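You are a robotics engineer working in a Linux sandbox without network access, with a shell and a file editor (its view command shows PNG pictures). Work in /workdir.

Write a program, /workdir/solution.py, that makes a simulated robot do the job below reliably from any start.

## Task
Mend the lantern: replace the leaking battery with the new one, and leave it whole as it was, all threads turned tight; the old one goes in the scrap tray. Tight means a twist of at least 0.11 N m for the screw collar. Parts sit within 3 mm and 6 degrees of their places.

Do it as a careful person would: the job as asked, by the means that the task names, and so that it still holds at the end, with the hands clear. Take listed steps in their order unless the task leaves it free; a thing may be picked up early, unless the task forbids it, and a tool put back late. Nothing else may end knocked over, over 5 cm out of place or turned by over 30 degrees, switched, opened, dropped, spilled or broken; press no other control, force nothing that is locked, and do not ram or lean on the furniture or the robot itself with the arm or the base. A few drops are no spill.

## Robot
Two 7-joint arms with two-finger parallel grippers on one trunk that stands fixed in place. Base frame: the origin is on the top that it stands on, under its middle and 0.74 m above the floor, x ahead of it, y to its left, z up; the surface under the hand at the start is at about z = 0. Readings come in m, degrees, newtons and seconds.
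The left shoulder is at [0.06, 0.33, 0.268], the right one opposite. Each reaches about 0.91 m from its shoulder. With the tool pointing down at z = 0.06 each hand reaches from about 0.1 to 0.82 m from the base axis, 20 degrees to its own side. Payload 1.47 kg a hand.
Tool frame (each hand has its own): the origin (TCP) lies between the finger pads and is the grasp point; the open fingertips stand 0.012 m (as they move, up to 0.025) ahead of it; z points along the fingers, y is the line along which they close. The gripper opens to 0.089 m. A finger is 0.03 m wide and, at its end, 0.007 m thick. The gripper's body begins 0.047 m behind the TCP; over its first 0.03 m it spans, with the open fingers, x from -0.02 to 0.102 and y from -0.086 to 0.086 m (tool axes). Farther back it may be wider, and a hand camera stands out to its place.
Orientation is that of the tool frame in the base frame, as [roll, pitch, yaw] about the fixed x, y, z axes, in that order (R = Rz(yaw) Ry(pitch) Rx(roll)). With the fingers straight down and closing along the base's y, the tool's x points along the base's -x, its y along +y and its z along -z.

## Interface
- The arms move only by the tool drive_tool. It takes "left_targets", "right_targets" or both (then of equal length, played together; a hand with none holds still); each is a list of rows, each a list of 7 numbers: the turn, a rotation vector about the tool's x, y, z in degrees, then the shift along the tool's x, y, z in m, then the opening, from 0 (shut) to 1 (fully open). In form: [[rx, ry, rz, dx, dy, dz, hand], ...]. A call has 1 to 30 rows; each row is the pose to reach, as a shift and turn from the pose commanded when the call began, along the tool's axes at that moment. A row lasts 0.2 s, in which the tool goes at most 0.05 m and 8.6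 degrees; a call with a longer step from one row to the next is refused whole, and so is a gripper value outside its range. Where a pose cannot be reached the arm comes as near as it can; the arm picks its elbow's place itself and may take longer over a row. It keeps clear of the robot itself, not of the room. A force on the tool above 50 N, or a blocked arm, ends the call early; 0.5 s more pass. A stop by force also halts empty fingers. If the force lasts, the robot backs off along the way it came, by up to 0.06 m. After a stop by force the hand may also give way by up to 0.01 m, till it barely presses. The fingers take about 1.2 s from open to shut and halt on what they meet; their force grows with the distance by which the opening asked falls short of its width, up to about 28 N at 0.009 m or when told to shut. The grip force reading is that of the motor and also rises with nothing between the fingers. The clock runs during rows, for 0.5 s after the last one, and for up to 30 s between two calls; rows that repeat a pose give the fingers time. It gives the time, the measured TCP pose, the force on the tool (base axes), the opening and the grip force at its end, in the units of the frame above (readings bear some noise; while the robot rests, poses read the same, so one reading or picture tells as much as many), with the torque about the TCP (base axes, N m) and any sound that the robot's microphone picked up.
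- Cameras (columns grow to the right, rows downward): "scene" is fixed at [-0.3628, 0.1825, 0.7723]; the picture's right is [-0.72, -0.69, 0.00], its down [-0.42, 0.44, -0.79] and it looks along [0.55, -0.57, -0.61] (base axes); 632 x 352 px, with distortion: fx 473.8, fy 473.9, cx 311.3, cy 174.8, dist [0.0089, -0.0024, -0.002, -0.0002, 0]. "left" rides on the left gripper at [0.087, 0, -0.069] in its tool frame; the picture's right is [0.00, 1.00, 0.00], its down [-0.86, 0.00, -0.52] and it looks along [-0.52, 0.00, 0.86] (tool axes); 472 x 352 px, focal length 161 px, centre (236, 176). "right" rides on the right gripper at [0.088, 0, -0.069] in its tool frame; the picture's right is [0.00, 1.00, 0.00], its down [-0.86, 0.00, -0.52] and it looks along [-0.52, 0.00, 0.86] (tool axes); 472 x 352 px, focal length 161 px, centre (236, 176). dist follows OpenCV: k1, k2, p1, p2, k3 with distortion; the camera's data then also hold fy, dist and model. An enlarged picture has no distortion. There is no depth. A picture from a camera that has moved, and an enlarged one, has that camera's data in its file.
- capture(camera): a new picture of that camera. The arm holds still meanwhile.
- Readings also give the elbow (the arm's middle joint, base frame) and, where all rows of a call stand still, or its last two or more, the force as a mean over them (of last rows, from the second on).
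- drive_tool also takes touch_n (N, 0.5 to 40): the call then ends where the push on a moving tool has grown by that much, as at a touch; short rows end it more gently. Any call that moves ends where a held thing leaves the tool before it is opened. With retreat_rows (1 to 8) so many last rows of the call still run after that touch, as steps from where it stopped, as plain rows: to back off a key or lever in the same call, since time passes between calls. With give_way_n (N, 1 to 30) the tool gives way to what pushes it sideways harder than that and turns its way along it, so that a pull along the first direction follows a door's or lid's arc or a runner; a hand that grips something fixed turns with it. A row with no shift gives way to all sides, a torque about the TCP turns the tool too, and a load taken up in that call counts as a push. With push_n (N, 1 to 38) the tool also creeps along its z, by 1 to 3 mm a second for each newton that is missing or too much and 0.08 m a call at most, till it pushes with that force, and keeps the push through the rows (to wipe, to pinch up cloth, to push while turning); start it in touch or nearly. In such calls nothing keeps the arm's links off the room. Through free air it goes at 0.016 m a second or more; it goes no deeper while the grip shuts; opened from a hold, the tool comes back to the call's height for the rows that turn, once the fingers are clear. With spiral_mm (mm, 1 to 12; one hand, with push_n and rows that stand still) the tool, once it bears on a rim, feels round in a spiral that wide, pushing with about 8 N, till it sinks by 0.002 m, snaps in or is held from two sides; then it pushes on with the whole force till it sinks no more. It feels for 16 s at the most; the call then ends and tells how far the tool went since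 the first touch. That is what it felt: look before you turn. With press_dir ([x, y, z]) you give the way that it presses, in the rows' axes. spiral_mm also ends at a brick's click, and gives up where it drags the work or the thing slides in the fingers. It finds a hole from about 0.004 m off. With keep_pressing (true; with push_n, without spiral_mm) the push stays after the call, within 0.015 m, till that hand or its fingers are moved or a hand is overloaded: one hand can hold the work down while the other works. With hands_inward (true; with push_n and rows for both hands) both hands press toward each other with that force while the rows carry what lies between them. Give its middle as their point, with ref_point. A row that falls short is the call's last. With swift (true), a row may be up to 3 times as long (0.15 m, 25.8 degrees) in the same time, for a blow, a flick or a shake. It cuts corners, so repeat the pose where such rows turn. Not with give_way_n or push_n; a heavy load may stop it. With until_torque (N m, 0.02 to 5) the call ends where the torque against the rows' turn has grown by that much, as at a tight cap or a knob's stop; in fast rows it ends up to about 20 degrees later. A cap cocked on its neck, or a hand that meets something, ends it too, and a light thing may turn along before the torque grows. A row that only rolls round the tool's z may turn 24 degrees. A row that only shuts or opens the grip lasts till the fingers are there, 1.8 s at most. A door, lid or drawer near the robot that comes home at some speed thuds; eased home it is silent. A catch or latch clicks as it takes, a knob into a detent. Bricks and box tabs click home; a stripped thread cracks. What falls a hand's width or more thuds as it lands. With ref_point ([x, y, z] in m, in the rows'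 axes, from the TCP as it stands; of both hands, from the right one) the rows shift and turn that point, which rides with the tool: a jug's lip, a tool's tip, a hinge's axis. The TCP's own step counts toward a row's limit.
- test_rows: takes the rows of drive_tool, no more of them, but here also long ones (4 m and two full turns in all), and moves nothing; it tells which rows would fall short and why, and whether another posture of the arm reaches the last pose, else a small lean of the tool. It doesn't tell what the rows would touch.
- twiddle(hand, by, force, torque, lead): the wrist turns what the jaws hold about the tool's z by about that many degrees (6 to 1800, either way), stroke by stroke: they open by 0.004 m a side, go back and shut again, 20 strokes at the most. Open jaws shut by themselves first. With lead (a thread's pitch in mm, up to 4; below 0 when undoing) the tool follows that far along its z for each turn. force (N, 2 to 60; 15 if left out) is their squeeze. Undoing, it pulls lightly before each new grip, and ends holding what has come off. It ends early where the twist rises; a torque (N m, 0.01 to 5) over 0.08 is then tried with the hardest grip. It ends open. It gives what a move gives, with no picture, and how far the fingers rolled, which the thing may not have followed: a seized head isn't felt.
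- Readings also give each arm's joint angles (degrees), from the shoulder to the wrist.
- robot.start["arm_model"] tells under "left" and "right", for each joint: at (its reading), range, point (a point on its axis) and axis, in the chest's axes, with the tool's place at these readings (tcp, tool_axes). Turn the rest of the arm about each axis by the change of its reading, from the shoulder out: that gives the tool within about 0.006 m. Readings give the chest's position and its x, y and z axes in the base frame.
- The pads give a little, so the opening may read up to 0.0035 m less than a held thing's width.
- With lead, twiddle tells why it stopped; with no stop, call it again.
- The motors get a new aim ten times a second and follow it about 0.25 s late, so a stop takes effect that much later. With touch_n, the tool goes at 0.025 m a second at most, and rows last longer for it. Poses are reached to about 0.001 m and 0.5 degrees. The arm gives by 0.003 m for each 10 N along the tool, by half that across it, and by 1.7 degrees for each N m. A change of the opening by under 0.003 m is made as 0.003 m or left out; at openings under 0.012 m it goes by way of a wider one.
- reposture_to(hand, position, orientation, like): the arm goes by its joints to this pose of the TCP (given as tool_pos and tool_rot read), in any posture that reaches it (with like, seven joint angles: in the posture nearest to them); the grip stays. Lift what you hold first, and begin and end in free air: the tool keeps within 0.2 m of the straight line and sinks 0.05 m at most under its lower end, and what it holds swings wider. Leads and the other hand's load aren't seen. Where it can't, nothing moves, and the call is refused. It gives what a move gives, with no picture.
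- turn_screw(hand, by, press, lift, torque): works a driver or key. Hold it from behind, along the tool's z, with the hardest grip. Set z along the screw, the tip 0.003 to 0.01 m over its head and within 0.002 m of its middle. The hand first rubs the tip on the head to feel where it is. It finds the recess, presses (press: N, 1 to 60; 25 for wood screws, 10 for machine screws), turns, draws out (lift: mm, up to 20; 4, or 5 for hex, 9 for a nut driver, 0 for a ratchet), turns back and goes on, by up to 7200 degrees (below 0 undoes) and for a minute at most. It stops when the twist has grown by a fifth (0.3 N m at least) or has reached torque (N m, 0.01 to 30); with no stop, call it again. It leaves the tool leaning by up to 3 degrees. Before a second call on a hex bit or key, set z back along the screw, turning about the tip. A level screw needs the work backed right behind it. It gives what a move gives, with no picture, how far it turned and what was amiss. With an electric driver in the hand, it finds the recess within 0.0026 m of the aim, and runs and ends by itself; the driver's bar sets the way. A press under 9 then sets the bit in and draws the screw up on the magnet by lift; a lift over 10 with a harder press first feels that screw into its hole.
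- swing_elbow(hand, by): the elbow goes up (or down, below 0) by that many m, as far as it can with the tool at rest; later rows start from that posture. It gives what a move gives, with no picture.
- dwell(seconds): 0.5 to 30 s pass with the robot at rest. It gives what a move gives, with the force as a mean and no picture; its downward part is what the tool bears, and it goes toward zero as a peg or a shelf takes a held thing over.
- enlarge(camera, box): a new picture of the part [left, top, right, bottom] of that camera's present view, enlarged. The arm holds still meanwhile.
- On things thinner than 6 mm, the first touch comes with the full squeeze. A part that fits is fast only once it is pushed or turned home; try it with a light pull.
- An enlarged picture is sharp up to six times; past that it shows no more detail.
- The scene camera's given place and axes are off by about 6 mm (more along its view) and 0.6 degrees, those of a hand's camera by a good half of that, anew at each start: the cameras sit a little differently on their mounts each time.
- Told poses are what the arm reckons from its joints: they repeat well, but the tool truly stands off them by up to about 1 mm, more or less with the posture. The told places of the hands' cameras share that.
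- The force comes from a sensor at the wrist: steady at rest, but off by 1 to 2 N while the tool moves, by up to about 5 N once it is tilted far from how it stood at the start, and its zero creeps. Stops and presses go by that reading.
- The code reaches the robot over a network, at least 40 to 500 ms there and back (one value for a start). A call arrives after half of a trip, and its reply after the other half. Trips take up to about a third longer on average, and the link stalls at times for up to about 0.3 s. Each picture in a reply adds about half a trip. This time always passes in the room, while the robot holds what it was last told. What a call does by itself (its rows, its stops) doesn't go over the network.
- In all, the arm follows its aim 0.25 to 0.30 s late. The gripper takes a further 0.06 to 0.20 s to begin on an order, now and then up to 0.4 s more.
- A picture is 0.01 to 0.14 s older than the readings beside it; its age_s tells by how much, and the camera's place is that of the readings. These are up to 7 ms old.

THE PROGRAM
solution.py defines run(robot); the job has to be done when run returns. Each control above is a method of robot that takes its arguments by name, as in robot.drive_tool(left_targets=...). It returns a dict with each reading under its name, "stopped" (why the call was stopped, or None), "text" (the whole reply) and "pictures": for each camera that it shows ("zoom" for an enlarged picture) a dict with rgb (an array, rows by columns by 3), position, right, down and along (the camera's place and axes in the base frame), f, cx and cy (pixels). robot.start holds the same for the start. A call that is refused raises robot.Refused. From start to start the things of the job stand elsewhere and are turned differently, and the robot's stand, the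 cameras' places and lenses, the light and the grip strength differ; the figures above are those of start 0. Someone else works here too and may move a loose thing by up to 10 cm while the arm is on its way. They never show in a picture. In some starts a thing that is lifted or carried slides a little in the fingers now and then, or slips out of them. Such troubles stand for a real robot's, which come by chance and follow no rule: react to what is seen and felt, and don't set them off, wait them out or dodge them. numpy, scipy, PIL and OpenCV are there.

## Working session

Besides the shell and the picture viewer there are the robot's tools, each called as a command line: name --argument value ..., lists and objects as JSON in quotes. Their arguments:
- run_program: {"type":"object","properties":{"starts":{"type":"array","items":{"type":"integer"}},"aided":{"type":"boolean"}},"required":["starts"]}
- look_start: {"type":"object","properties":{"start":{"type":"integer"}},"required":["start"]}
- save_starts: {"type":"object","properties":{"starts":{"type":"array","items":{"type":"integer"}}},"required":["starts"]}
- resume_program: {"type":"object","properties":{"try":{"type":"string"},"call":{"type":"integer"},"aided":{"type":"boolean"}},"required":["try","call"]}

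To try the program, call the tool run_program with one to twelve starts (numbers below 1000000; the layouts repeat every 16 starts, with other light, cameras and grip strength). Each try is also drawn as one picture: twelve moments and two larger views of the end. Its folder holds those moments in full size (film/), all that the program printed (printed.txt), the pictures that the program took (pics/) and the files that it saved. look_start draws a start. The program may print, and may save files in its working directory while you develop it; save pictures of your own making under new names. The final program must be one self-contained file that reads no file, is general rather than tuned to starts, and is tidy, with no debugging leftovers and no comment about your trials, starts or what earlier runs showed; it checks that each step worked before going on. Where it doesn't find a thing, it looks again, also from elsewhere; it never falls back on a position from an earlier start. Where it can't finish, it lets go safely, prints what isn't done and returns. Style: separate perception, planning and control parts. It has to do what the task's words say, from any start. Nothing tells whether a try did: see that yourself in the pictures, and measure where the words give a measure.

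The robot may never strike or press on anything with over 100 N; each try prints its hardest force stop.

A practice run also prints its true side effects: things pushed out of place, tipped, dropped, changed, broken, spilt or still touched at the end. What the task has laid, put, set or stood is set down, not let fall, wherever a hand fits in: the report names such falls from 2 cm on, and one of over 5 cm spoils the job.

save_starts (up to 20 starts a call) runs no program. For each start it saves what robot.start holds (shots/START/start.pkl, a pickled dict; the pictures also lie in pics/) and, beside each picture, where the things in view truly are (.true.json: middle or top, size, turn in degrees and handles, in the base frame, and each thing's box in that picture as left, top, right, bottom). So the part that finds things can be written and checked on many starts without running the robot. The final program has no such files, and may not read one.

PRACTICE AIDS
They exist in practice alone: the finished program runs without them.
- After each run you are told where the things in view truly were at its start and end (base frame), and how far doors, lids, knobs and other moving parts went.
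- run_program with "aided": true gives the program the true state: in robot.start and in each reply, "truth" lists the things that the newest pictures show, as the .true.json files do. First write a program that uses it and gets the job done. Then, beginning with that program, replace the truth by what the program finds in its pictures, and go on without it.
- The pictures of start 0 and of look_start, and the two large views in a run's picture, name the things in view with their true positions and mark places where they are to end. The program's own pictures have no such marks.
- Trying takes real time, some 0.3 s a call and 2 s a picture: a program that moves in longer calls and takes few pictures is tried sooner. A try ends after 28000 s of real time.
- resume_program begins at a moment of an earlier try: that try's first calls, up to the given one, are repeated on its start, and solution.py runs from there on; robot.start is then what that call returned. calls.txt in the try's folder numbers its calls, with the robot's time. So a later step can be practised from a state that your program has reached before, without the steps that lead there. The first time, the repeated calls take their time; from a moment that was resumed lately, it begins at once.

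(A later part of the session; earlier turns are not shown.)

```bash
cd /workdir && ls -la . src && wc -l src/*.py dbg.py && cat src/00_head.py src/05_parts.py src/10_edges.py
```

```text
.:
total 108
drwxr-xr-x  7 agent agent  4096 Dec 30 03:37 .
drwxr-xr-x 22 root  root   4096 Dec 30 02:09 ..
-rw-r--r--  1 agent agent  3242 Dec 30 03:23 bundle.py
-rw-r--r--  1 agent agent  4174 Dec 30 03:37 dbg.py
-rw-r--r--  1 agent agent  1707 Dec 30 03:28 dev.py
-rw-r--r--  1 agent agent  2211 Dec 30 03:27 exp.py
-rw-r--r--  1 agent agent  1848 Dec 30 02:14 kin.py
-rw-r--r--  1 agent agent   325 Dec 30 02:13 mont.py
drwxr-xr-x  2 agent agent  4096 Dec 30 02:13 pics
drwxr-xr-x 24 agent agent  4096 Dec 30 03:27 runs
drwxr-xr-x 18 agent agent  4096 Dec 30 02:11 shots
-rw-r--r--  1 agent agent 12564 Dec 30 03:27 solution.py
drwxr-xr-x  2 agent agent  4096 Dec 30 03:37 src
drwxr-xr-x  3 agent agent  4096 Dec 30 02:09 start0
-rw-r--r--  1 agent agent  1071 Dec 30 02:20 t1.py
-rw-r--r--  1 agent agent   604 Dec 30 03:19 t2.py
-rw-r--r--  1 agent agent  2342 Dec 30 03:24 t3.py
-rw-r--r--  1 agent agent  1055 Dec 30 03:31 t4.py
-rw-r--r--  1 agent agent  1078 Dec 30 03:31 t5.py
-rw-r--r--  1 agent agent  2263 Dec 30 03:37 t6.py
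-rw-r--r--  1 agent agent   712 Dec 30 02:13 tab.py
-rw-r--r--  1 agent agent  6937 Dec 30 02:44 xlib.py

src:
total 96
drwxr-xr-x 2 agent agent  4096 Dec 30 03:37 .
drwxr-xr-x 7 agent agent  4096 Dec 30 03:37 ..
-rw-r--r-- 1 agent agent  1634 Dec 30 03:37 00_head.py
-rw-r--r-- 1 agent agent  3059 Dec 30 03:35 05_parts.py
-rw-r--r-- 1 agent agent  9112 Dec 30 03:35 10_edges.py
-rw-r--r-- 1 agent agent  5238 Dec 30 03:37 12_survey.py
-rw-r--r-- 1 agent agent  3422 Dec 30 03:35 14_camera.py
-rw-r--r-- 1 agent agent  5154 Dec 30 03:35 20_kin.py
-rw-r--r-- 1 agent agent 13772 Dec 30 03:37 22_plan.py
-rw-r--r-- 1 agent agent  4241 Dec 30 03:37 30_control.py
-rw-r--r-- 1 agent agent 20991 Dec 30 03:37 40_job.py
   56 src/00_head.py
   66 src/05_parts.py
  180 src/10_edges.py
  101 src/12_survey.py
   76 src/14_camera.py
  102 src/20_kin.py
  250 src/22_plan.py
   97 src/30_control.py
  456 src/40_job.py
   66 dbg.py
 1450 total
"""Mend the lantern: swap its leaking battery for the new one.

The collar is undone from the side, so that hood, globe and collar come off as
one piece (the "top"). The lamp unit follows, with its seal ring and reflector
on it. The old battery goes into the scrap tray and the new one into the base;
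then the lantern is built up again and the collar is turned tight.

The file has four parts: perception, planning, control and the job itself.
Lengths are in m and angles in degrees; places are in the base frame.
"""
from dataclasses import dataclass, field, replace

import cv2
import numpy as np
from scipy import ndimage
from scipy.optimize import least_squares
from scipy.spatial import cKDTree
from scipy.spatial.transform import Rotation

UP = np.array([0.0, 0.0, 1.0])
FULL_OPENING = 0.0888
FINGER_WIDTH = 0.03


class Setback(Exception):
    """A step went wrong; another attempt may succeed."""


class Trouble(Exception):
    """A step cannot be done."""


def unit(vectors):
    return vectors / np.maximum(np.linalg.norm(vectors, axis=-1, keepdims=True), 1e-12)


def level(heading):
    """The level unit vector(s) of a heading."""
    angle = np.radians(heading)
    return np.stack([np.cos(angle), np.sin(angle), np.zeros_like(angle)], axis=-1)


def heading_of(vector):
    return np.degrees(np.arctan2(vector[..., 1], vector[..., 0]))


def wrapped(angle):
    return (angle + 180.0) % 360.0 - 180.0


def fingertip_lead(opening):
    """How far the fingertips stand ahead of the TCP: they swing on links."""
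    swing = 0.645 - (FULL_OPENING - opening) / 0.11
    return 0.055 * np.sqrt(1.0 - swing ** 2) - 0.030




# ---------------------------------------------------------------------------
# The lantern's parts
# ---------------------------------------------------------------------------

@dataclass(eq=False)
class Shape:
    """A solid of revolution, by (radius, height) pairs in mm: its outline, and its sharp rings."""

    outline: list
    rings: list

    def __post_init__(self):
        self.outline, self.rings = np.array(self.outline) / 1000, np.array(self.rings) / 1000
        self.radius, self.top = self.outline.max(axis=0)
        self.bottom = self.outline[0, 1]

    def radius_at(self, heights):
        return np.interp(heights, self.outline[:, 1], self.outline[:, 0], left=0.0, right=0.0)


@dataclass(eq=False)
class Part:
    """A thing of the job. Heights count from its own foot, but for `seat` and `entry`."""

    name: str
    signs: list            # (colour, there or not, inner radius, outer radius, height), in mm
    shape: Shape           # as it stands on the table
    hanging: Shape = None  # as it hangs in the fingers or sits in the lantern
    width: float = 0.0     # between the fingers
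    lowest: float = 0.0    # the fingers stay above this
    seat: float = 0.0      # the height of its foot in the lantern
    entry: float = 0.0     # the height of its foot where it begins to fit

    def __post_init__(self):
        self.hanging = self.hanging or self.shape


def top_shape(collar):
    """Globe and hood, with the collar's lower edge at this height."""
    hood = [(29.3, 62), (29.3, 71), (8, 81), (8, 85), (6, 87)]
    rings = [(29.4, collar), (29.4, collar + 28), (23.7, collar + 28)]
    return Shape(rings + [(23.7, 62)] + hood, rings + hood)


CELL = Shape([(16.4, 0), (16.4, 58), (15, 59)], [(16.4, 0.5), (16.4, 46), (15, 59), (3.7, 60.3)])
CELL_TOP = [("red", True, 4, 12, 59), ("red", False, 22, 30, 59)]

BASE = Part("lantern", [("green", True, 34, 46, 6), ("green", False, 58, 68, 5)],
            Shape([(51, 0), (51, 5), (30.8, 8), (30.8, 40), (25.4, 40), (25.4, 52)],
                  [(51, 5), (30.8, 8), (30.8, 40), (25.4, 40), (25.4, 52), (18.3, 52)]))
TRAY = Part("scrap tray", [("red", True, 0, 42, 17), ("red", False, 72, 88, 17)], Shape([(70, 0), (70, 30)], []))
OLD = Part("leaking battery", CELL_TOP, CELL, width=0.0327, lowest=0.046, seat=0.0085, entry=0.052)
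NEW = replace(OLD, name="new battery", signs=CELL_TOP + [("blue", True, 0, 14, 10)])
LAMP = Part("lamp unit", [("red", True, 21, 26, 8), ("red", False, 0, 14, 32), ("red", False, 34, 42, 8)],
            Shape([(25.4, 0), (25.4, 11), (20.2, 11), (20.2, 30), (8, 35), (8, 55), (6, 59)],
                  [(25.4, 3), (25.4, 11), (20.2, 11), (20.2, 30), (6, 59)]),
            width=0.0159, lowest=0.038, seat=0.052, entry=0.069)
TOP = Part("top", [("green", True, 10, 24, 73), ("green", False, 38, 48, 71)], top_shape(0), top_shape(-20),
           width=0.0585, lowest=0.054, seat=0.063, entry=0.085)

TRAY_FLOOR = 0.004
COLLAR_WIDTH, COLLAR_GRIP_HEIGHT = 0.0588, 0.0645
THREAD_PITCH, THREAD_TURN = 0.002, 1000.0
TIGHT_TWIST = 0.11


# ---------------------------------------------------------------------------
# Perception
# ---------------------------------------------------------------------------

ENOUGH_EDGES = 0.5


@dataclass(eq=False)
class Body:
    """A shape somewhere: the middle of its foot, and its axes (z runs along it)."""

    shape: Shape
    pos: np.ndarray
    rot: np.ndarray = field(default_factory=lambda: np.eye(3))

    def moved(self, twist, pivot):
        """The body after a shift twist[:3] and a turn twist[3:] about the pivot."""
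        turn = Rotation.from_rotvec(twist[3:]).as_matrix()
        return Body(self.shape, pivot + turn @ (self.pos - pivot) + twist[:3], turn @ self.rot)

    def hull(self, margin):
        """Points all round the body."""
        rings = [(radius + margin) * level(np.arange(0.0, 360.0, 30.0)) + height * UP
                 for radius, height in self.shape.outline]
        return np.vstack(rings) @ self.rot.T + self.pos

    def hides(self, points, eye):
        way = points[:, None] + np.arange(0.001, 0.16, 0.0015)[:, None] * unit(eye - points)[:, None]
        local = (way - self.pos) @ self.rot
        inside = np.hypot(local[..., 0], local[..., 1]) < self.shape.radius_at(local[..., 2]) - 0.0003
        return inside.any(axis=1)

    def edges(self, eye):
        """Points and tangents of the rings and of the silhouette, as seen from the eye."""
        eye = (eye - self.pos) @ self.rot
        facing, points, tangents = heading_of(eye), [], []
        for radius, height in self.shape.rings:
            around = facing + np.linspace(0, 360, int(12 + radius / 0.0006), endpoint=False)
            points.append(radius * level(around) + height * UP)
            tangents.append(level(around + 90))
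        for (radius, height), (out, rise) in zip(self.shape.outline, np.diff(self.shape.outline, axis=0)):
            cosine = (radius + out * (eye[2] - height) / max(rise, 1e-9)) / np.hypot(*eye[:2])
            if rise > 0.004 and abs(cosine) < 1:
                for side in level(facing + np.degrees(np.arccos(cosine)) * np.array([-1, 1])):
                    shares = np.linspace(0, 1, int(3 + rise / 0.003))[1:-1, None]
                    points.append((radius + shares * out) * side + (height + shares * rise) * UP)
                    tangents.append(np.tile(unit(out * side + rise * UP), (len(shares), 1)))
        return np.vstack(points) @ self.rot.T + self.pos, np.vstack(tangents) @ self.rot.T


@dataclass(eq=False)
class View:
    """A picture with its camera; `clear` marks where the gripper is not in the way."""

    rgb: np.ndarray
    eye: np.ndarray
    axes: np.ndarray
    focal: float
    centre: np.ndarray
    clear: np.ndarray = None

    def adjusted(self, error):
        """The view with its camera shifted and turned along its own axes."""
        return replace(self, eye=self.eye + self.axes @ error[:3],
                       axes=self.axes @ Rotation.from_rotvec(error[3:]).as_matrix())

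    def project(self, points):
        local = (points - self.eye) @ self.axes
        return self.centre + self.focal * local[..., :2] / np.maximum(local[..., 2:], 1e-3)

    def rays(self, pixels):
        local = np.concatenate([(pixels - self.centre) / self.focal, np.ones_like(pixels[..., :1])], -1)
        return local @ self.axes.T

    def shows(self, pixels):
        return sample(self.clear, pixels) > 0.99


def sample(image, pixels):
    """The image's values at pixel places of any shape; zero outside it."""
    flat = np.clip(pixels, -9, 9999).reshape(-1, 2).astype(np.float32)
    rows = np.resize(flat, (len(flat) // 1000 + 1, 1000, 2))
    values = cv2.remap(np.asarray(image, np.float32), rows, None, cv2.INTER_LINEAR)
    return values.reshape(-1, *image.shape[2:])[:len(flat)].reshape(pixels.shape[:-1] + image.shape[2:])


def contrast(view, pixels, normals, blur):
    """How clearly an edge with these normals runs through the pixels, from 0 to 1."""
    image = cv2.GaussianBlur(view.rgb.astype(np.float32), (0, 0), blur)
    down, right = np.gradient(image, axis=(0, 1))
    gain = blur / (image.mean() + 10.0)
    right, down = gain * sample(right, pixels), gain * sample(down, pixels)
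    across = np.sum((right * normals[..., :1] + down * normals[..., 1:]) ** 2, axis=-1)
    along = np.sum((right * normals[..., 1:] - down * normals[..., :1]) ** 2, axis=-1)
    strength = np.sqrt(np.maximum(across - 2 * along, 0.0))
    return strength / (strength + 0.08)


def visible_edges(view, bodies, others):
    """The bodies' edge points that the view shows, and their normals in the picture."""
    points, tangents = map(np.vstack, zip(*[body.edges(view.eye) for body in bodies]))
    pixels = view.project(points)
    seen = view.shows(pixels) & ~np.any([body.hides(points, view.eye) for body in bodies + others], axis=0)
    normals = unit(view.project(points + 1e-4 * tangents) - pixels)[:, ::-1] * [1, -1]
    return points[seen], normals[seen]


def nearest_edges(view, points, normals, reach):
    """For each point the clearest edge within reach (m): its pixel, its contrast, and px per m."""
    pixels, scale = view.project(points), view.focal / ((points - view.eye) @ view.axes[:, 2])
    steps = np.linspace(-1, 1, 41)
    line = pixels[:, None] + (np.maximum(reach * scale, 2.0)[:, None] * steps)[..., None] * normals[:, None]
    profile = ndimage.gaussian_filter1d(contrast(view, line, normals[:, None], 1.0), 2.0, mode="nearest")
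    peaks = (profile > np.roll(profile, 1, 1)) & (profile > np.roll(profile, -1, 1)) & (np.abs(steps) < 1)
    best = np.argmax(profile * peaks * (1 - 0.5 * steps ** 2), axis=1)
    each = np.arange(len(points))
    return line[each, best], (profile * peaks)[each, best], scale


def search(view, bodies, others, ways, reach):
    """The shift along two ways that lays the bodies' edges best onto the picture's."""
    points, normals = visible_edges(view, bodies, others)
    steps = np.arange(-reach, reach + 1e-6, 0.001)
    shifts = np.stack(np.meshgrid(steps, steps), -1).reshape(-1, 2) @ ways
    blur = np.clip(0.0006 * view.focal / np.linalg.norm(bodies[0].pos - view.eye), 1.0, 3.0)
    pixels = view.project(points + shifts[:, None])
    return shifts[np.argmax(np.sum(contrast(view, pixels, normals, blur) * view.shows(pixels), axis=1))]


def fit(views, bodies, freedoms, others=(), camera=False):
    """Move the bodies as one, by the twists in `freedoms`, onto the edges in the views.

    Gives the bodies, the share of their edges that was found, and (with `camera`)
    the error of the camera's place and axes that fits best.
    """
    error, free = np.zeros(6), len(freedoms)
    doubt = np.repeat([0.004, 0.006], 3)
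    for reach in (0.006, 0.004) * camera + (0.0025, 0.0015, 0.001, 0.001):
        matches, pivot = [], bodies[0].pos
        for view in views:
            points, normals = visible_edges(view.adjusted(error), bodies, list(others))
            matches.append((view, points, normals, *nearest_edges(view.adjusted(error), points, normals, reach)))
        weights = np.concatenate([match[4] for match in matches])
        if len(weights) < 30:
            return bodies, 0.0, error

        def misses(values):
            twist, shift = values[:free] @ freedoms, values[free:] if camera else error
            turn, parts = Rotation.from_rotvec(twist[3:]).as_matrix(), []
            for view, points, normals, found, _, scale in matches:
                pixels = view.adjusted(shift).project((points - pivot) @ turn.T + pivot + twist[:3])
                parts.append(np.sum((pixels - found) * normals, axis=1) / scale)
            return np.concatenate(parts)

        def costs(values):
            robust = np.arcsinh(misses(values) / (0.15 * reach))
            return np.concatenate([weights * robust, values[free:] / doubt[:len(values) - free]])

        values = least_squares(costs, np.concatenate([np.zeros(free), error[:6 * camera]]),
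                               x_scale=1e-3, max_nfev=12).x
        bodies = [body.moved(values[:free] @ freedoms, pivot) for body in bodies]
        error = values[free:] if camera else error
    return bodies, np.mean((weights > 0.2) & (np.abs(misses(values)) < 0.0006)), error


def gripper_mask(view, tool_pos, tool_rot, opening):
    """Where the view is not covered by the fingers, their links or the gripper's body."""
    clear = np.ones(view.rgb.shape[:2], np.uint8)
    inner, tip = opening / 2 - 0.001, fingertip_lead(opening) + 0.002
    boxes = [((-0.03, 0.04), (-0.06, 0.06), (-0.075, -0.06))]
    for side in (-1, 1):
        boxes.append(((-0.017, 0.017), (side * inner, side * (inner + 0.012)), (tip, -0.03)))
        boxes.append(((-0.017, 0.019), (side * inner, side * (inner + 0.035)), (tip - 0.04, -0.05)))
        boxes.append(((-0.017, 0.022), (side * 0.005, side * 0.086), (-0.04, -0.06)))
    for box in boxes:
        corners = np.stack(np.meshgrid(*box), -1).reshape(-1, 3) @ tool_rot.T + tool_pos
        cv2.fillConvexPoly(clear, cv2.convexHull(view.project(corners).astype(np.int32)), 0)
    return cv2.erode(clear, np.ones((3, 3)), borderValue=0)
```

```bash
cd /workdir && cat src/12_survey.py src/14_camera.py src/20_kin.py
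```

```text
def pixel_grid(view):
    rows, columns = view.rgb.shape[:2]
    return np.stack(np.meshgrid(np.arange(columns), np.arange(rows)), -1).astype(float)


def stereo_points(one, other):
    """Points of patterned surfaces, from two views a small sideways step apart."""
    if (other.eye - one.eye) @ one.axes[:, 0] < 0:
        one, other = other, one
    right = unit(other.eye - one.eye)
    down = unit(np.cross(one.axes[:, 2], right))
    rays = replace(one, axes=np.stack([right, down, np.cross(right, down)], 1)).rays(pixel_grid(one))
    places = [view.project(view.eye + rays) for view in (one, other)]
    greys = [sample(view.rgb.mean(axis=2) * view.clear, at) for view, at in zip((one, other), places)]
    matcher = cv2.StereoSGBM_create(0, 64, 5, P1=200, P2=1600, uniquenessRatio=20, disp12MaxDiff=1,
                                    speckleWindowSize=100, speckleRange=1)
    padded = [np.pad(grey, ((0, 0), (64, 0))).astype(np.uint8) for grey in greys]
    disparity = matcher.compute(*padded)[:, 64:] / 16.0
    back = pixel_grid(one) - disparity[..., None] * [1, 0]
    left, matched = greys[0], sample(greys[1], back)
    slopes = [cv2.Sobel(grey, cv2.CV_32F, 1, 0) / 8 for grey in (left, matched)]
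    power = [cv2.blur(product, (7, 7)) for product in (slopes[0] ** 2, slopes[1] ** 2, slopes[0] * slopes[1])]
    good = (disparity > 2) & (power[0] > 16) & (power[2] > 0.85 * np.sqrt(np.abs(power[0] * power[1])))
    good &= np.abs(slopes[0]) > 4
    good &= ndimage.binary_erosion(one.shows(places[0]) & (sample(other.shows(places[1]), back) > 0.99), iterations=5)
    depth = one.focal * np.linalg.norm(other.eye - one.eye) / disparity[good]
    return one.eye + rays[good] * depth[:, None]


def tall_points(pairs):
    """Points that stand up from the table, where enough of them agree."""
    points = np.vstack([stereo_points(*pair) for pair in pairs])
    points = points[(points[:, 2] > 0.05) & (points[:, 2] < 0.45) & (np.abs(points[:, :2]).max(axis=1) < 1.2)]
    cells = np.unique(np.round(points / 0.008), axis=0) * 0.008
    return cells[cKDTree(cells).query_ball_point(cells, 0.03, return_length=True) >= 12]


HUES = {"red": (2, 11, 0.22), "green": (140, 30, 0.09), "blue": (222, 17, 0.12)}
GRID_STEP = 0.004


def table_grid(middle, reach):
    steps = np.arange(-reach, reach + 1e-6, GRID_STEP)
    return np.stack(np.meshgrid(middle[0] + steps, middle[1] + steps, 0.0, indexing="ij"), -1)[:, :, 0]


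def table_tint(views, places):
    """The colour cast of the camera and the light, taking the table at these places as grey."""
    colours = np.vstack([sample(view.rgb, view.project(places))[view.shows(view.project(places))] for view in views])
    return np.median((colours + 1) / (colours.mean(axis=1, keepdims=True) + 1), axis=0)


def colour_mask(view, tint, colour):
    """The pixels of one of the HUES, or those that are "plain": grey, and without any edge."""
    image = cv2.GaussianBlur((view.rgb / tint).astype(np.float32), (0, 0), 0.7)
    hue, saturation, value = np.moveaxis(cv2.cvtColor(image, cv2.COLOR_RGB2HSV), -1, 0)
    if colour == "plain":
        slope = np.hypot(*np.gradient(np.log(value + 10)))
        return (saturation < 0.12) & (slope < 0.045) & (value > 0.3 * np.median(value))
    middle, spread, least = HUES[colour]
    return (np.abs(wrapped(hue - middle)) < spread) & (saturation > least)


def from_above(views, tint, colour, places):
    """For each place, how many views show the colour there, and how many show the place."""
    hits, seen = np.zeros((2, *places.shape[:-1]))
    for view in views:
        pixels = view.project(places)
        hits += view.shows(pixels) * sample(colour_mask(view, tint, colour), pixels)
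        seen += view.shows(pixels)
    return hits, seen


def likely_places(views, tint, signs, grid, least=0.05):
    """Where the views agree best with a thing's signs: a few places, the best first."""
    votes = np.ones(grid.shape[:2])
    steps = np.arange(-25, 26) * GRID_STEP
    for colour, present, inner, outer, height in signs:
        radii = np.hypot(steps, steps[:, None]) * 1000
        ring = ((radii >= inner) & (radii <= outer)).astype(float)
        hits, seen = (cv2.filter2D(count, -1, ring / ring.sum())
                      for count in from_above(views, tint, colour, grid + height / 1000 * UP))
        share = np.clip(hits / np.maximum(seen, 0.25 * len(views)), 0, 1)
        votes *= share if present else (1 - share) ** 2
    places = []
    while votes.max() > least and len(places) < 3:
        near = np.linalg.norm(grid - grid.reshape(-1, 3)[np.argmax(votes)], axis=-1) < 0.04
        places.append(grid[near & (votes > 0.9 * votes.max())].mean(axis=0))
        votes[near] = 0
    return places


def bare_table(views, tint, grid, around):
    """For each place of the grid, how far the bare table that joins `around` reaches from it."""
    hits, seen = from_above(views, tint, "plain", grid)
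    bare = (hits >= 1.5) & (hits > 0.6 * seen)
    pieces, _ = ndimage.label(ndimage.binary_opening(bare, iterations=2))
    nearby = pieces[(np.linalg.norm(grid - around, axis=-1) < 0.12) & (pieces > 0)]
    return ndimage.distance_transform_edt(np.pad(np.isin(pieces, nearby), 1))[1:-1, 1:-1] * GRID_STEP


def told_view(picture):
    axes = np.stack([picture[name] for name in ("right", "down", "along")], axis=1)
    return View(picture["rgb"], np.array(picture["position"]), axes, picture["f"],
                np.array([picture["cx"], picture["cy"]]) - 0.5, np.ones(picture["rgb"].shape[:2]))


def likely_side(start):
    """The side of the robot on which the scene camera sees more of the lantern's green."""
    view = told_view(start["pictures"]["scene"])
    grid = table_grid([0.15, 0.0], 0.66)
    grid = grid[np.abs(grid[..., 0] - 0.15) < 0.3]
    hits, _ = from_above([view], table_tint([view], grid), "green", grid + 0.06 * UP)
    return "left" if hits @ np.sign(grid[:, 1]) > 0 else "right"


class Camera:
    """The camera on a hand. Its place is reckoned from the hand's, by way of its mount."""

    def __init__(self, robot, hand):
        self.robot, self.hand = robot, hand
        told = told_view(robot.start["pictures"][hand.side])
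        self.mount = replace(told, eye=(told.eye - hand.pos) @ hand.rot, axes=hand.rot.T @ told.axes)

    def placed(self, view):
        hand = self.hand
        view = replace(view, eye=hand.pos + hand.rot @ self.mount.eye, axes=hand.rot @ self.mount.axes)
        return replace(view, clear=gripper_mask(view, hand.pos, hand.rot, hand.opening))

    def wide(self):
        self.hand.read(self.robot.capture(camera=self.hand.side))
        return self.placed(told_view(self.hand.reply["pictures"][self.hand.side]))

    def close(self, bodies, margin=0.012):
        """An enlarged view of the bodies."""
        self.hand.rest()
        pixels = self.placed(self.mount).project(np.vstack([body.hull(margin) for body in bodies]))
        box = np.clip([pixels.min(axis=0), pixels.max(axis=0)], 0, self.mount.rgb.shape[1::-1]).astype(int)
        if np.min(box[1] - box[0]) < 24:
            return self.wide()
        reply = self.robot.enlarge(camera=self.hand.side, box=box.ravel().tolist())
        return self.placed(told_view(reply["pictures"]["zoom"]))


def without(view, bodies):
    """The view with these bodies masked out."""
    clear = view.clear.copy()
    for body in bodies:
        cv2.fillConvexPoly(clear, cv2.convexHull(view.project(body.hull(0.003)).astype(np.int32)), 0)
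    return replace(view, clear=clear)


def fit_standing(view, bodies, others=(), reach=0.012):
    """Bodies that stand together, shifted onto the view's edges; None if they are not there."""
    shift = search(view, bodies, list(others), np.eye(3)[:2], reach)
    bodies = [replace(body, pos=body.pos + shift) for body in bodies]
    bodies, found, _ = fit([view], bodies, np.eye(6)[:2], others)
    return bodies if found > ENOUGH_EDGES else None


def fit_held(view, body, tool_pos, tool_rot):
    """A body in the fingers, which may have slid or swung there; None if it is not there."""
    x, y, z = tool_rot.T
    shifts = np.hstack([[x, y, z], np.zeros((3, 3))])
    swing = np.concatenate([np.zeros(3), y])
    best, most = None, ENOUGH_EDGES
    for angle in np.radians([0, -6, 6, -13, 13, -22, 22]):
        guess = body.moved(angle * swing, tool_pos + 0.015 * z)
        guess.pos = guess.pos + search(view, [guess], [], np.array([x, z]), 0.012)
        (guess,), found, _ = fit([view], [guess], np.vstack([shifts, swing]))
        if found > most:
            best, most = guess, found
        if most > ENOUGH_EDGES + 0.15:
            break
    return best
# ---------------------------------------------------------------------------
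# Planning
# ---------------------------------------------------------------------------

def tool_axes(heading, tilt):
    """The tool pointing down with its camera toward `heading`, then tilted.

    A positive tilt raises the camera and points the fingers along the heading.
    The fingers always close along a level line, as upright round parts need.
    """
    ahead = level(heading)
    angle = np.radians(tilt)[..., None]
    cos, sin = np.cos(angle), np.sin(angle)
    x, z = cos * ahead + sin * UP, sin * ahead - cos * UP
    return np.stack([x, np.cross(z, x), z], axis=-1)


class Arm:
    """The kinematics of one arm; every method works on many postures at once."""

    LIMIT_MARGIN = 4.0

    def __init__(self, start, side):
        model = start["arm_model"][side]
        chest, axes = np.array(start["chest position"]), np.array(start["chest axes"])
        self.at = np.array(model["at"])
        self.low, self.high = np.array(model["range"]).T
        self.points = np.array(model["point"]) @ axes + chest
        self.axes = unit(np.array(model["axis"]) @ axes)
        self.tcp = np.array(model["tcp"]) @ axes + chest
        self.tool = (np.array(model["tool_axes"]) @ axes).T
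        self.foot = self.points[0] * [1, 1, 0]
        self.outward = np.sign(self.foot[1])

    def forward(self, joints):
        """TCP places, tool axes, and a point and the axis of each joint."""
        turn = np.tile(np.eye(3), (len(joints), 1, 1))
        shift = np.zeros((len(joints), 3))
        points, axes = [], []
        for point, axis, angle in zip(self.points, self.axes, (joints - self.at).T):
            points.append(turn @ point + shift)
            axes.append(turn @ axis)
            turn = turn @ Rotation.from_rotvec(np.outer(angle, axis), degrees=True).as_matrix()
            shift = points[-1] - turn @ point
        return turn @ self.tcp + shift, turn @ self.tool, np.stack(points, 1), np.stack(axes, 1)

    def solve(self, joints, pos, rot, rounds, free=1.0):
        """The least change of the free joints that reaches the poses, and whether it does."""
        for _ in range(rounds):
            tcp, tool, points, axes = self.forward(joints)
            twist = Rotation.from_matrix(rot @ tool.transpose(0, 2, 1)).as_rotvec()
            error = np.hstack([pos - tcp, 0.3 * twist])
            moves = np.concatenate([np.cross(axes, tcp[:, None] - points), 0.3 * axes], axis=2)
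            moves = moves * np.reshape(free, (-1, 1))
            gram = moves.transpose(0, 2, 1) @ moves + 1e-5 * np.eye(6)
            step = np.degrees(moves @ np.linalg.solve(gram, error[..., None]))[..., 0]
            joints = joints + step / np.maximum(1.0, np.abs(step).max(1, keepdims=True) / 15.0)
        return joints, np.linalg.norm(error, axis=1) < 0.001

    def posture(self, pos, rot, swing=0.0):
        """Postures with the elbow up, swung aside by `swing`, and whether they are valid."""
        wrist = pos - 0.25 * rot[:, :, 2]
        joints = np.tile([0.0, -10.0, 0.0, 140.0, 0.0, 60.0, 0.0], (len(pos), 1))
        joints[:, 0] = heading_of(wrist - self.foot) * self.axes[0, 2]
        joints[:, 2] = swing
        _, tool, _, axes = self.forward(joints)
        sine = np.sum(np.cross(tool[:, :, 1], rot[:, :, 1]) * axes[:, 6], axis=1)
        joints[:, 6] = np.degrees(np.arctan2(sine, np.sum(tool[:, :, 1] * rot[:, :, 1], axis=1)))
        joints, reached = self.solve(joints, pos, rot, 30, free=np.arange(7) != 2)
        joints[:, 6] = wrapped(joints[:, 6])
        return joints, reached & (self.slack(joints) > 0)

    def slack(self, joints):
        """How far the nearest joint is from its end, beyond the margin."""
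        return np.minimum(joints - self.low, self.high - joints).min(axis=-1) - self.LIMIT_MARGIN

    def links(self, joints):
        """Balls (centres, radii) that cover the arm from the elbow to the gripper's body."""
        tcp, tool, points, axes = self.forward(joints)
        elbow, wrist = points[:, 3], points[:, 4]
        forearm = axes[:, 4] * np.sign(np.sum(axes[:, 4] * (elbow - wrist), axis=1))[:, None]
        centres = [elbow] + [wrist + back * forearm for back in (0.3, 0.2, 0.1, 0.0)]
        centres += [tcp - back * tool[:, :, 2] for back in (0.25, 0.2, 0.15)]
        return np.stack(centres, 1), np.array([0.075, 0.07, 0.07, 0.07, 0.065, 0.055, 0.05, 0.048])


def line(pos_a, rot_a, pos_b, rot_b, step=0.04, turn=8.0):
    """Poses along a straight line, with a gentle start and end."""
    spin = Rotation.from_matrix(rot_b @ rot_a.T).as_rotvec(degrees=True)
    shares = eased(max(np.linalg.norm(pos_b - pos_a) / step, np.linalg.norm(spin) / turn))
    return [(pos_a + share * (pos_b - pos_a),
             Rotation.from_rotvec(share * spin, degrees=True).as_matrix() @ rot_a) for share in shares]


def eased(steps):
    """Shares of a way of so many full steps, with half steps at both ends."""
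    if steps <= 0.5:
        return np.array([1.0])
    sizes = np.concatenate([[0.5], np.ones(int(np.ceil(steps - 1.0))), [0.5]])
    return np.cumsum(sizes) / sizes.sum()
```

```bash
cd /workdir && cat src/22_plan.py src/30_control.py
```

```text
CLEARANCE = 0.008
LOW_THINGS = 0.04   # whatever lies about on the table may be this high
UNSEEN_BEHIND = -0.225


def gripper_balls(opening):
    """Balls (x, y, z, radius in the tool frame) that cover the gripper, fingertips first."""
    half, tip = opening / 2, fingertip_lead(opening)
    pairs = [(half + 0.003, tip - 0.012, 0.014), (half + 0.01, tip - 0.04, 0.017),
             (half / 2 + 0.04, -0.05, 0.024), (0.025, -0.097, 0.04)]
    balls = [(0.0, side * y, z, radius) for y, z, radius in pairs for side in (-1, 1)]
    return np.array(balls + [(0.055, 0.0, -0.085, 0.018), (0.09, 0.0, -0.08, 0.022)])


def grip_pose(part, place, heading, tilt):
    """The tool's pose(s) for pinching an upright part as low down as is allowed."""
    rot, tilt = tool_axes(heading, tilt), np.asarray(tilt)[..., None]
    across = -0.008 * np.clip(tilt / 20.0, -1.0, 1.0)
    rise = (FINGER_WIDTH / 2 - np.abs(across)) * np.abs(np.sin(np.radians(tilt)))
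    tip = place + (part.lowest + rise) * UP
    return tip - across * rot[..., 0] - fingertip_lead(part.width) * rot[..., 2], rot


def collar_pose(place, heading, tilt, back=0.0):
    """The tool's pose(s) for pinching the collar from the side."""
    rot = tool_axes(heading, tilt)
    return place + COLLAR_GRIP_HEIGHT * UP - (0.012 + back) * rot[..., 2], rot


def approach_opening(part):
    return min(FULL_OPENING, part.width + 0.024)


def apart(bodies, place):
    """The bodies that do not stand at this place."""
    return [body for body in bodies if np.linalg.norm((body.pos - place)[:2]) > 0.025 and body.shape is not TRAY.shape]


def combinations(*choices):
    return [values.ravel().astype(float) for values in np.meshgrid(*choices)]


@dataclass
class Transfer:
    """How to move a part. Its bearings are the tool's headings, from straight out from the arm."""

    tilt: float
    first_bearing: float
    last_bearing: float
    height: float       # of the part's foot on the way
    hover: float        # of the tool above its grip, before it takes the part
    joints: np.ndarray  # at that hover


@dataclass
class Sweep:
    """How to work the collar: the tool's headings run through middle +- half."""

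    tilt: float
    middle: float
    half: float
    joints: np.ndarray  # at the middle heading, drawn back by BACK

    BACK = 0.09


class Planner:
    """Finds postures and ways that one arm can take and that keep clear of the room."""

    def __init__(self, arm, other_arm):
        self.arm = arm
        self.posts = [(arm.foot, 0.072, 0.3), (other_arm.foot, 0.12, 1.0), (np.zeros(3), 0.05, 1.0)]
        self.tall = cKDTree(np.empty((0, 3)))

    def note_tall(self, points):
        """Take the points, and all that is under them, as being in the way."""
        points = points[np.linalg.norm((points - self.arm.foot)[:, :2], axis=1) > 0.11]
        columns = np.vstack([points - drop * UP for drop in np.arange(0.0, 0.45, 0.016)])
        self.tall = cKDTree(np.unique(np.round(columns[columns[:, 2] > 0] / 0.008), axis=0) * 0.008)

    def gaps(self, centres, radii, bodies):
        """How far each ball is from the room and from the bodies."""
        gaps = np.minimum(self.tall.query(centres, distance_upper_bound=0.15)[0], centres[..., 0] - UNSEEN_BEHIND)
        posts = [(body.pos, body.shape.radius, body.pos[2] + body.shape.top) for body in bodies]
        for place, radius, top in self.posts + posts:
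            aside = np.linalg.norm((centres - place)[..., :2], axis=-1) - radius
            gaps = np.minimum(gaps, np.hypot(np.maximum(aside, 0), np.maximum(centres[..., 2] - top, 0)))
        return gaps - radii

    def clearance(self, joints, opening, bodies):
        """The least gap of each posture."""
        flat, balls = joints.reshape(-1, 7), gripper_balls(opening)
        tcp, tool, _, _ = self.arm.forward(flat)
        centres, radii = self.arm.links(flat)
        centres = np.concatenate([tcp[:, None] + balls[:, :3] @ tool.transpose(0, 2, 1), centres], axis=1)
        radii = np.concatenate([balls[:, 3], radii])
        above = (centres[..., 2] - radii)[:, 4:].min(axis=1) - LOW_THINGS
        gaps = self.gaps(centres, radii, bodies).min(axis=1)
        return np.where(above < CLEARANCE, np.minimum(above, gaps), gaps).reshape(joints.shape[:-1])

    def strain(self, joints, opening, bodies):
        """A cost for each posture: it grows near things and joint ends, and is endless at them."""
        gap, slack = self.clearance(joints, opening, bodies), self.arm.slack(joints)
        cost = 3.0 * np.clip(1 - gap / 0.04, 0, 1) ** 2 + 1.5 * np.clip(1 - slack / 12.0, 0, 1) ** 2
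        return np.where((gap > CLEARANCE) & (slack > 0), cost, np.inf)

    def trace(self, joints, poses, opening, bodies):
        """The postures as the arms follow the poses, and the worst strain for each arm."""
        track, lost = [], np.zeros(len(joints), bool)
        for pos, rot in poses:
            joints, reached = self.arm.solve(joints, pos, rot, 7)
            track.append(joints)
            lost |= ~reached
        track = np.array(track)
        return track, np.where(lost, np.inf, self.strain(track, opening, bodies).max(axis=0))

    def azimuth(self, place):
        return heading_of(place - self.arm.foot)

    def station(self, azimuth, bearing=0.0, tilt=10.0, radius=0.36, height=0.34):
        """Pose(s) high above the table; angles count toward the arm's own side."""
        azimuth, bearing = self.arm.outward * azimuth, self.arm.outward * bearing
        pos = self.arm.foot + np.asarray(radius)[..., None] * level(azimuth) + np.multiply.outer(height, UP)
        return pos, tool_axes(azimuth + bearing, tilt)

    def routes(self, start, goal, opening, bodies):
        """Lists of postures that lead to the goal in clear straight lines of the joints, best first."""
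        stops, valid = self.arm.posture(*self.station(*combinations(
            [-20, 10, 40, 70, 100], [-110, 0, 110], [-15, 15], [0.26, 0.34], [0.27, 0.37])))
        stops = np.vstack([goal, stops[valid]])
        shares = np.linspace(0, 1, 15)[:, None, None]
        ends = self.clearance(np.array([start, goal]), opening, bodies)
        needed = np.minimum(0.025, np.minimum(ends[0] - 0.003 + 0.06 * shares, ends[1] - 0.003 + 0.06 * (1 - shares)))

        def effort(first, last):
            clear = self.clearance(first + shares * (last - first), opening, bodies) >= needed[..., 0]
            return np.where(clear.all(axis=0), np.linalg.norm((last - first) * [2, 2, 1, 2, 1, 1, 0.4], axis=-1), np.inf)

        there, on = effort(start, stops), effort(stops, goal)
        routes = [(there[0], [goal])] + [(a + b + 30, [stop, goal]) for a, b, stop in zip(there, on, stops)][1:]
        for first in np.argsort(there)[:4]:
            rest = effort(stops[first], stops) + on
            routes.append((there[first] + rest.min() + 60, [stops[first], stops[np.argmin(rest)], goal]))
        return [route for cost, route in sorted(routes, key=lambda item: item[0]) if np.isfinite(cost)]

    def outlooks(self, place, height, bodies):
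        """Postures for looking down at a place from different sides, the easiest first."""
        bearing, tilt, rise = combinations(np.arange(-90, 91, 15), [0, -12, -24, -36], [0.05, 0.09])
        pos, rot = place + np.outer(height + rise, UP), tool_axes(self.azimuth(place) + bearing, tilt)
        joints, valid = self.arm.posture(pos, rot)
        cost = np.where(valid, self.strain(joints, FULL_OPENING, bodies), np.inf) + np.abs(tilt + 10) / 40 + 3 * rise
        chosen = []
        for wish in (0, -70, 70):
            best = np.argmin(cost + np.abs(bearing - wish) / 30)
            if np.isfinite(cost[best]):
                chosen.append(joints[best])
                cost[bearing == bearing[best]] = np.inf
        return chosen

    def arc(self, first, last, first_bearing, last_bearing, shares):
        """Places and headings on the way between two places, going round the arm's foot."""
        radii = [np.linalg.norm((place - self.arm.foot)[:2]) for place in (first, last)]
        way = []
        for share in shares:
            azimuth = self.azimuth(first) + share * wrapped(self.azimuth(last) - self.azimuth(first))
            place = self.arm.foot + np.interp(share, [0, 1], radii) * level(azimuth)
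            way.append((place, azimuth + first_bearing + share * (last_bearing - first_bearing)))
        return way

    def grips(self, part, place, bodies):
        """All grips of a part at a place: their bearings, tilts, postures and costs."""
        bearing, tilt = combinations(np.arange(-150, 151, 15), [0, -8, -16, -24, -32, -42, 15, 30])
        joints, valid = self.arm.posture(*grip_pose(part, place, self.azimuth(place) + bearing, tilt))
        cost = np.where(valid, self.strain(joints, approach_opening(part), apart(bodies, place)), np.inf)
        return bearing, tilt, joints, cost + np.abs(tilt) / 60 + (bearing / 150) ** 2

    def carrying_height(self, part, first, last, bodies):
        """The least height at which a part passes over all that is on its way."""
        places = np.array([place for place, _ in self.arc(first, last, 0, 0, np.linspace(0, 1, 15))])
        for height in np.arange(LOW_THINGS + 0.02, 0.28, 0.005):
            rim = places[:, None] + part.shape.radius * level(np.arange(0.0, 360.0, 45.0)) + height * UP
            if self.gaps(rim, 0.0, bodies).min() > 0.015:
                break
        return height - part.hanging.bottom

    def transfers(self, part, first, last, bodies, held=None):
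        """Ways to take the part at one place and to set it down at another, best first.

        `held` gives bearing, tilt and posture where the part is in the fingers already.
        """
        start_bearing, start_tilt, joints, start_cost = \
            self.grips(part, first, bodies) if held is None else [np.array([value]) for value in (*held, 0.0)]
        end_bearing, end_tilt, _, end_cost = self.grips(part, last, bodies)
        pairs = start_cost[:, None] + end_cost + np.abs(start_bearing[:, None] - end_bearing) / 200
        pairs[start_tilt[:, None] != end_tilt] = np.inf
        best = np.argsort(pairs, axis=None)[:min(150, np.isfinite(pairs).sum())]
        if not len(best):
            return []
        a, b = np.unravel_index(best, pairs.shape)
        way = self.arc(first, last, start_bearing[a], end_bearing[b], np.linspace(0, 1, 9))
        height, opening = self.carrying_height(part, first, last, bodies), approach_opening(part)
        hover = part.shape.top - part.lowest + 0.035

        def poses(steps, heights):
            return [grip_pose(part, place + z * UP, heading, start_tilt[a]) for place, heading in steps for z in heights]

        near, far = apart(bodies, first), apart(bodies, last)
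        hovering, come = self.trace(joints[a], poses(way[:1], [first[2] + hover * (held is None)]), opening, near)
        lifted, lift = self.trace(joints[a], poses(way[:1], np.linspace(first[2], height, 3)[1:]), part.width, near)
        across, cross = self.trace(lifted[-1], poses(way[1:], [height]), part.width, bodies)
        _, lower = self.trace(across[-1], poses(way[-1:], np.linspace(height, last[2], 4)[1:]), opening, far)
        cost = pairs[a, b] + np.max([lift, cross, lower] + [come] * (held is None), axis=0)
        return [Transfer(start_tilt[a[k]], start_bearing[a[k]], end_bearing[b[k]], height, hover, hovering[-1, k])
                for k in np.argsort(cost) if np.isfinite(cost[k])]

    def sweeps(self, place, bodies):
        """Ways to work the collar of the lantern at this place, best first."""
        others = apart(bodies, place)
        middle, tilt, swing = combinations(np.arange(-180, 180, 10), [65, 73], [-50, -25, 0, 25, 50])
        joints, valid = self.arm.posture(*collar_pose(place, middle, tilt), swing)
        valid &= np.isfinite(self.strain(joints, FULL_OPENING, others))
        if not valid.any():
            return []
        middle, tilt, joints, found = middle[valid], tilt[valid], joints[valid], []
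        out, entering = self.trace(joints, [collar_pose(place, middle, tilt, back)
                                            for back in np.linspace(0, Sweep.BACK, 4)], FULL_OPENING, others)
        for half in (30.0, 22.0, 15.0):
            tracks, costs = zip(*[self.trace(joints, [collar_pose(place, middle + turn, tilt)
                                                      for turn in np.linspace(0, side * (half + 4), 6)],
                                             COLLAR_WIDTH + 0.012, others) for side in (-1, 1)])
            pace = np.abs(np.diff(tracks, axis=1)).max(axis=(0, 1, 3)) / ((half + 4) / 5)
            cost = np.max([entering, *costs], axis=0) + np.where(pace < 2.2, pace, np.inf) + 45.0 / half
            found += [(cost[k], Sweep(tilt[k], middle[k], half, out[-1, k])) for k in np.flatnonzero(np.isfinite(cost))]
        return [sweep for _, sweep in sorted(found, key=lambda item: item[0])]

    def parking_spots(self, grid, bare, lantern, bodies):
        """Free places on the table for a part of the lantern, some way apart, best first."""
        spots, bare = grid[bare > 0.034], bare[bare > 0.034]
        radius = np.linalg.norm(spots - self.arm.foot, axis=1)
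        gap = self.gaps(spots + 0.03 * UP, 0.03, bodies)
        cost = (np.linalg.norm(spots - lantern, axis=1) / 0.3 + np.clip(0.23 - radius, 0, 1) / 0.05
                + 2 * np.clip(1 - gap / 0.07, 0, 1) ** 2 + np.clip(0.055 - bare, 0, 1) / 0.03)
        cost[(gap < 0.018) | (radius > 0.45)] = np.inf
        chosen = []
        while np.isfinite(cost).any() and len(chosen) < 12:
            chosen.append(spots[np.argmin(cost)])
            cost[np.linalg.norm(spots - chosen[-1], axis=1) < 0.035] = np.inf
        return chosen
# ---------------------------------------------------------------------------
# Control
# ---------------------------------------------------------------------------

class Hand:
    """One arm and its gripper: the last readings, and the pose that it was last told (its aim)."""

    def __init__(self, robot, side):
        self.robot, self.side = robot, side
        self.read(robot.start)
        self.aim_pos, self.aim_rot, self.aim_opening = self.pos, self.rot, FULL_OPENING

    def read(self, reply):
        def reading(name):
            return np.array(reply[f"{self.side}_{name}"], float)

        self.reply = reply
        self.pos = reading("tool_pos")
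        self.rot = Rotation.from_euler("xyz", reading("tool_rot"), degrees=True).as_matrix()
        self.force, self.torque = reading("contact_force"), reading("ft_torque")
        self.opening, self.joints = float(reading("opening")), reading("joint angles")

    def rows(self, poses):
        """The targets for poses (place, axes and, where it changes, the opening)."""
        rows, opening = [], self.aim_opening
        for pos, rot, *change in poses:
            opening = change[0] if change else opening
            turn = Rotation.from_matrix(self.aim_rot.T @ rot).as_rotvec(degrees=True)
            row = [*turn, *self.aim_rot.T @ (pos - self.aim_pos), min(1.0, opening / FULL_OPENING)]
            rows.append([float(value) for value in row])
        return {f"{self.side}_targets": rows}

    def drive(self, poses, **options):
        """Go through the poses; False if the arm was stopped or fell short."""
        for first in range(0, len(poses), 30):
            batch = poses[first:first + 30]
            targets = self.rows(batch)
            self.read(self.robot.drive_tool(**targets, **options))
            self.aim_opening = targets[f"{self.side}_targets"][-1][6] * FULL_OPENING
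            if self.reply["stopped"] or "out of reach" in self.reply["text"]:
                self.aim_pos, self.aim_rot = self.pos, self.rot
                return False
            self.aim_pos, self.aim_rot = batch[-1][:2]
        return True

    def can_follow(self, poses):
        return "fall short" not in self.robot.test_rows(**self.rows(poses))["text"]

    def move(self, pos, rot=None, step=0.04, **options):
        rot = self.aim_rot if rot is None else rot
        return self.drive(line(self.aim_pos, self.aim_rot, pos, rot, step), **options)

    def trim(self, pos, rot):
        """Bring the measured pose, not just the aim, onto a nearby pose in free air."""
        for _ in range(3):
            miss = Rotation.from_matrix(rot @ self.rot.T).magnitude()
            if np.linalg.norm(pos - self.pos) < 0.0005 and np.degrees(miss) < 0.5:
                break
            self.aim_pos, self.aim_rot = self.pos, self.rot
            self.move(pos, rot, step=0.01)
        self.aim_pos, self.aim_rot = pos + (self.pos - pos) / 2, rot

    def grip(self, opening):
        self.drive([(self.aim_pos, self.aim_rot, opening)])

    def reposture(self, pos, rot, joints):
        """Go by the joints to a pose; False if that is refused or ends elsewhere."""
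        angles = Rotation.from_matrix(rot).as_euler("xyz", degrees=True)
        try:
            self.read(self.robot.reposture_to(hand=self.side, position=pos.tolist(),
                                              orientation=angles.tolist(), like=joints.tolist()))
        except self.robot.Refused:
            return False
        arrived = np.linalg.norm(self.pos - pos) < 0.005
        self.aim_pos, self.aim_rot = (pos, rot) if arrived else (self.pos, self.rot)
        return arrived

    def rest(self):
        self.read(self.robot.dwell(seconds=0.5))

    def load(self):
        """The downward force on the tool at rest."""
        self.rest()
        return -self.force[2]

    def twist(self, place):
        """The mean twist on the tool about the upright line through a place."""
        twists = []
        for _ in range(4):
            self.rest()
            twists.append((self.torque + np.cross(self.pos - place, self.force))[2])
        return np.mean(twists)

    def holds(self, width):
        return self.aim_opening == 0.0 and abs(self.opening - width) < 0.004
```

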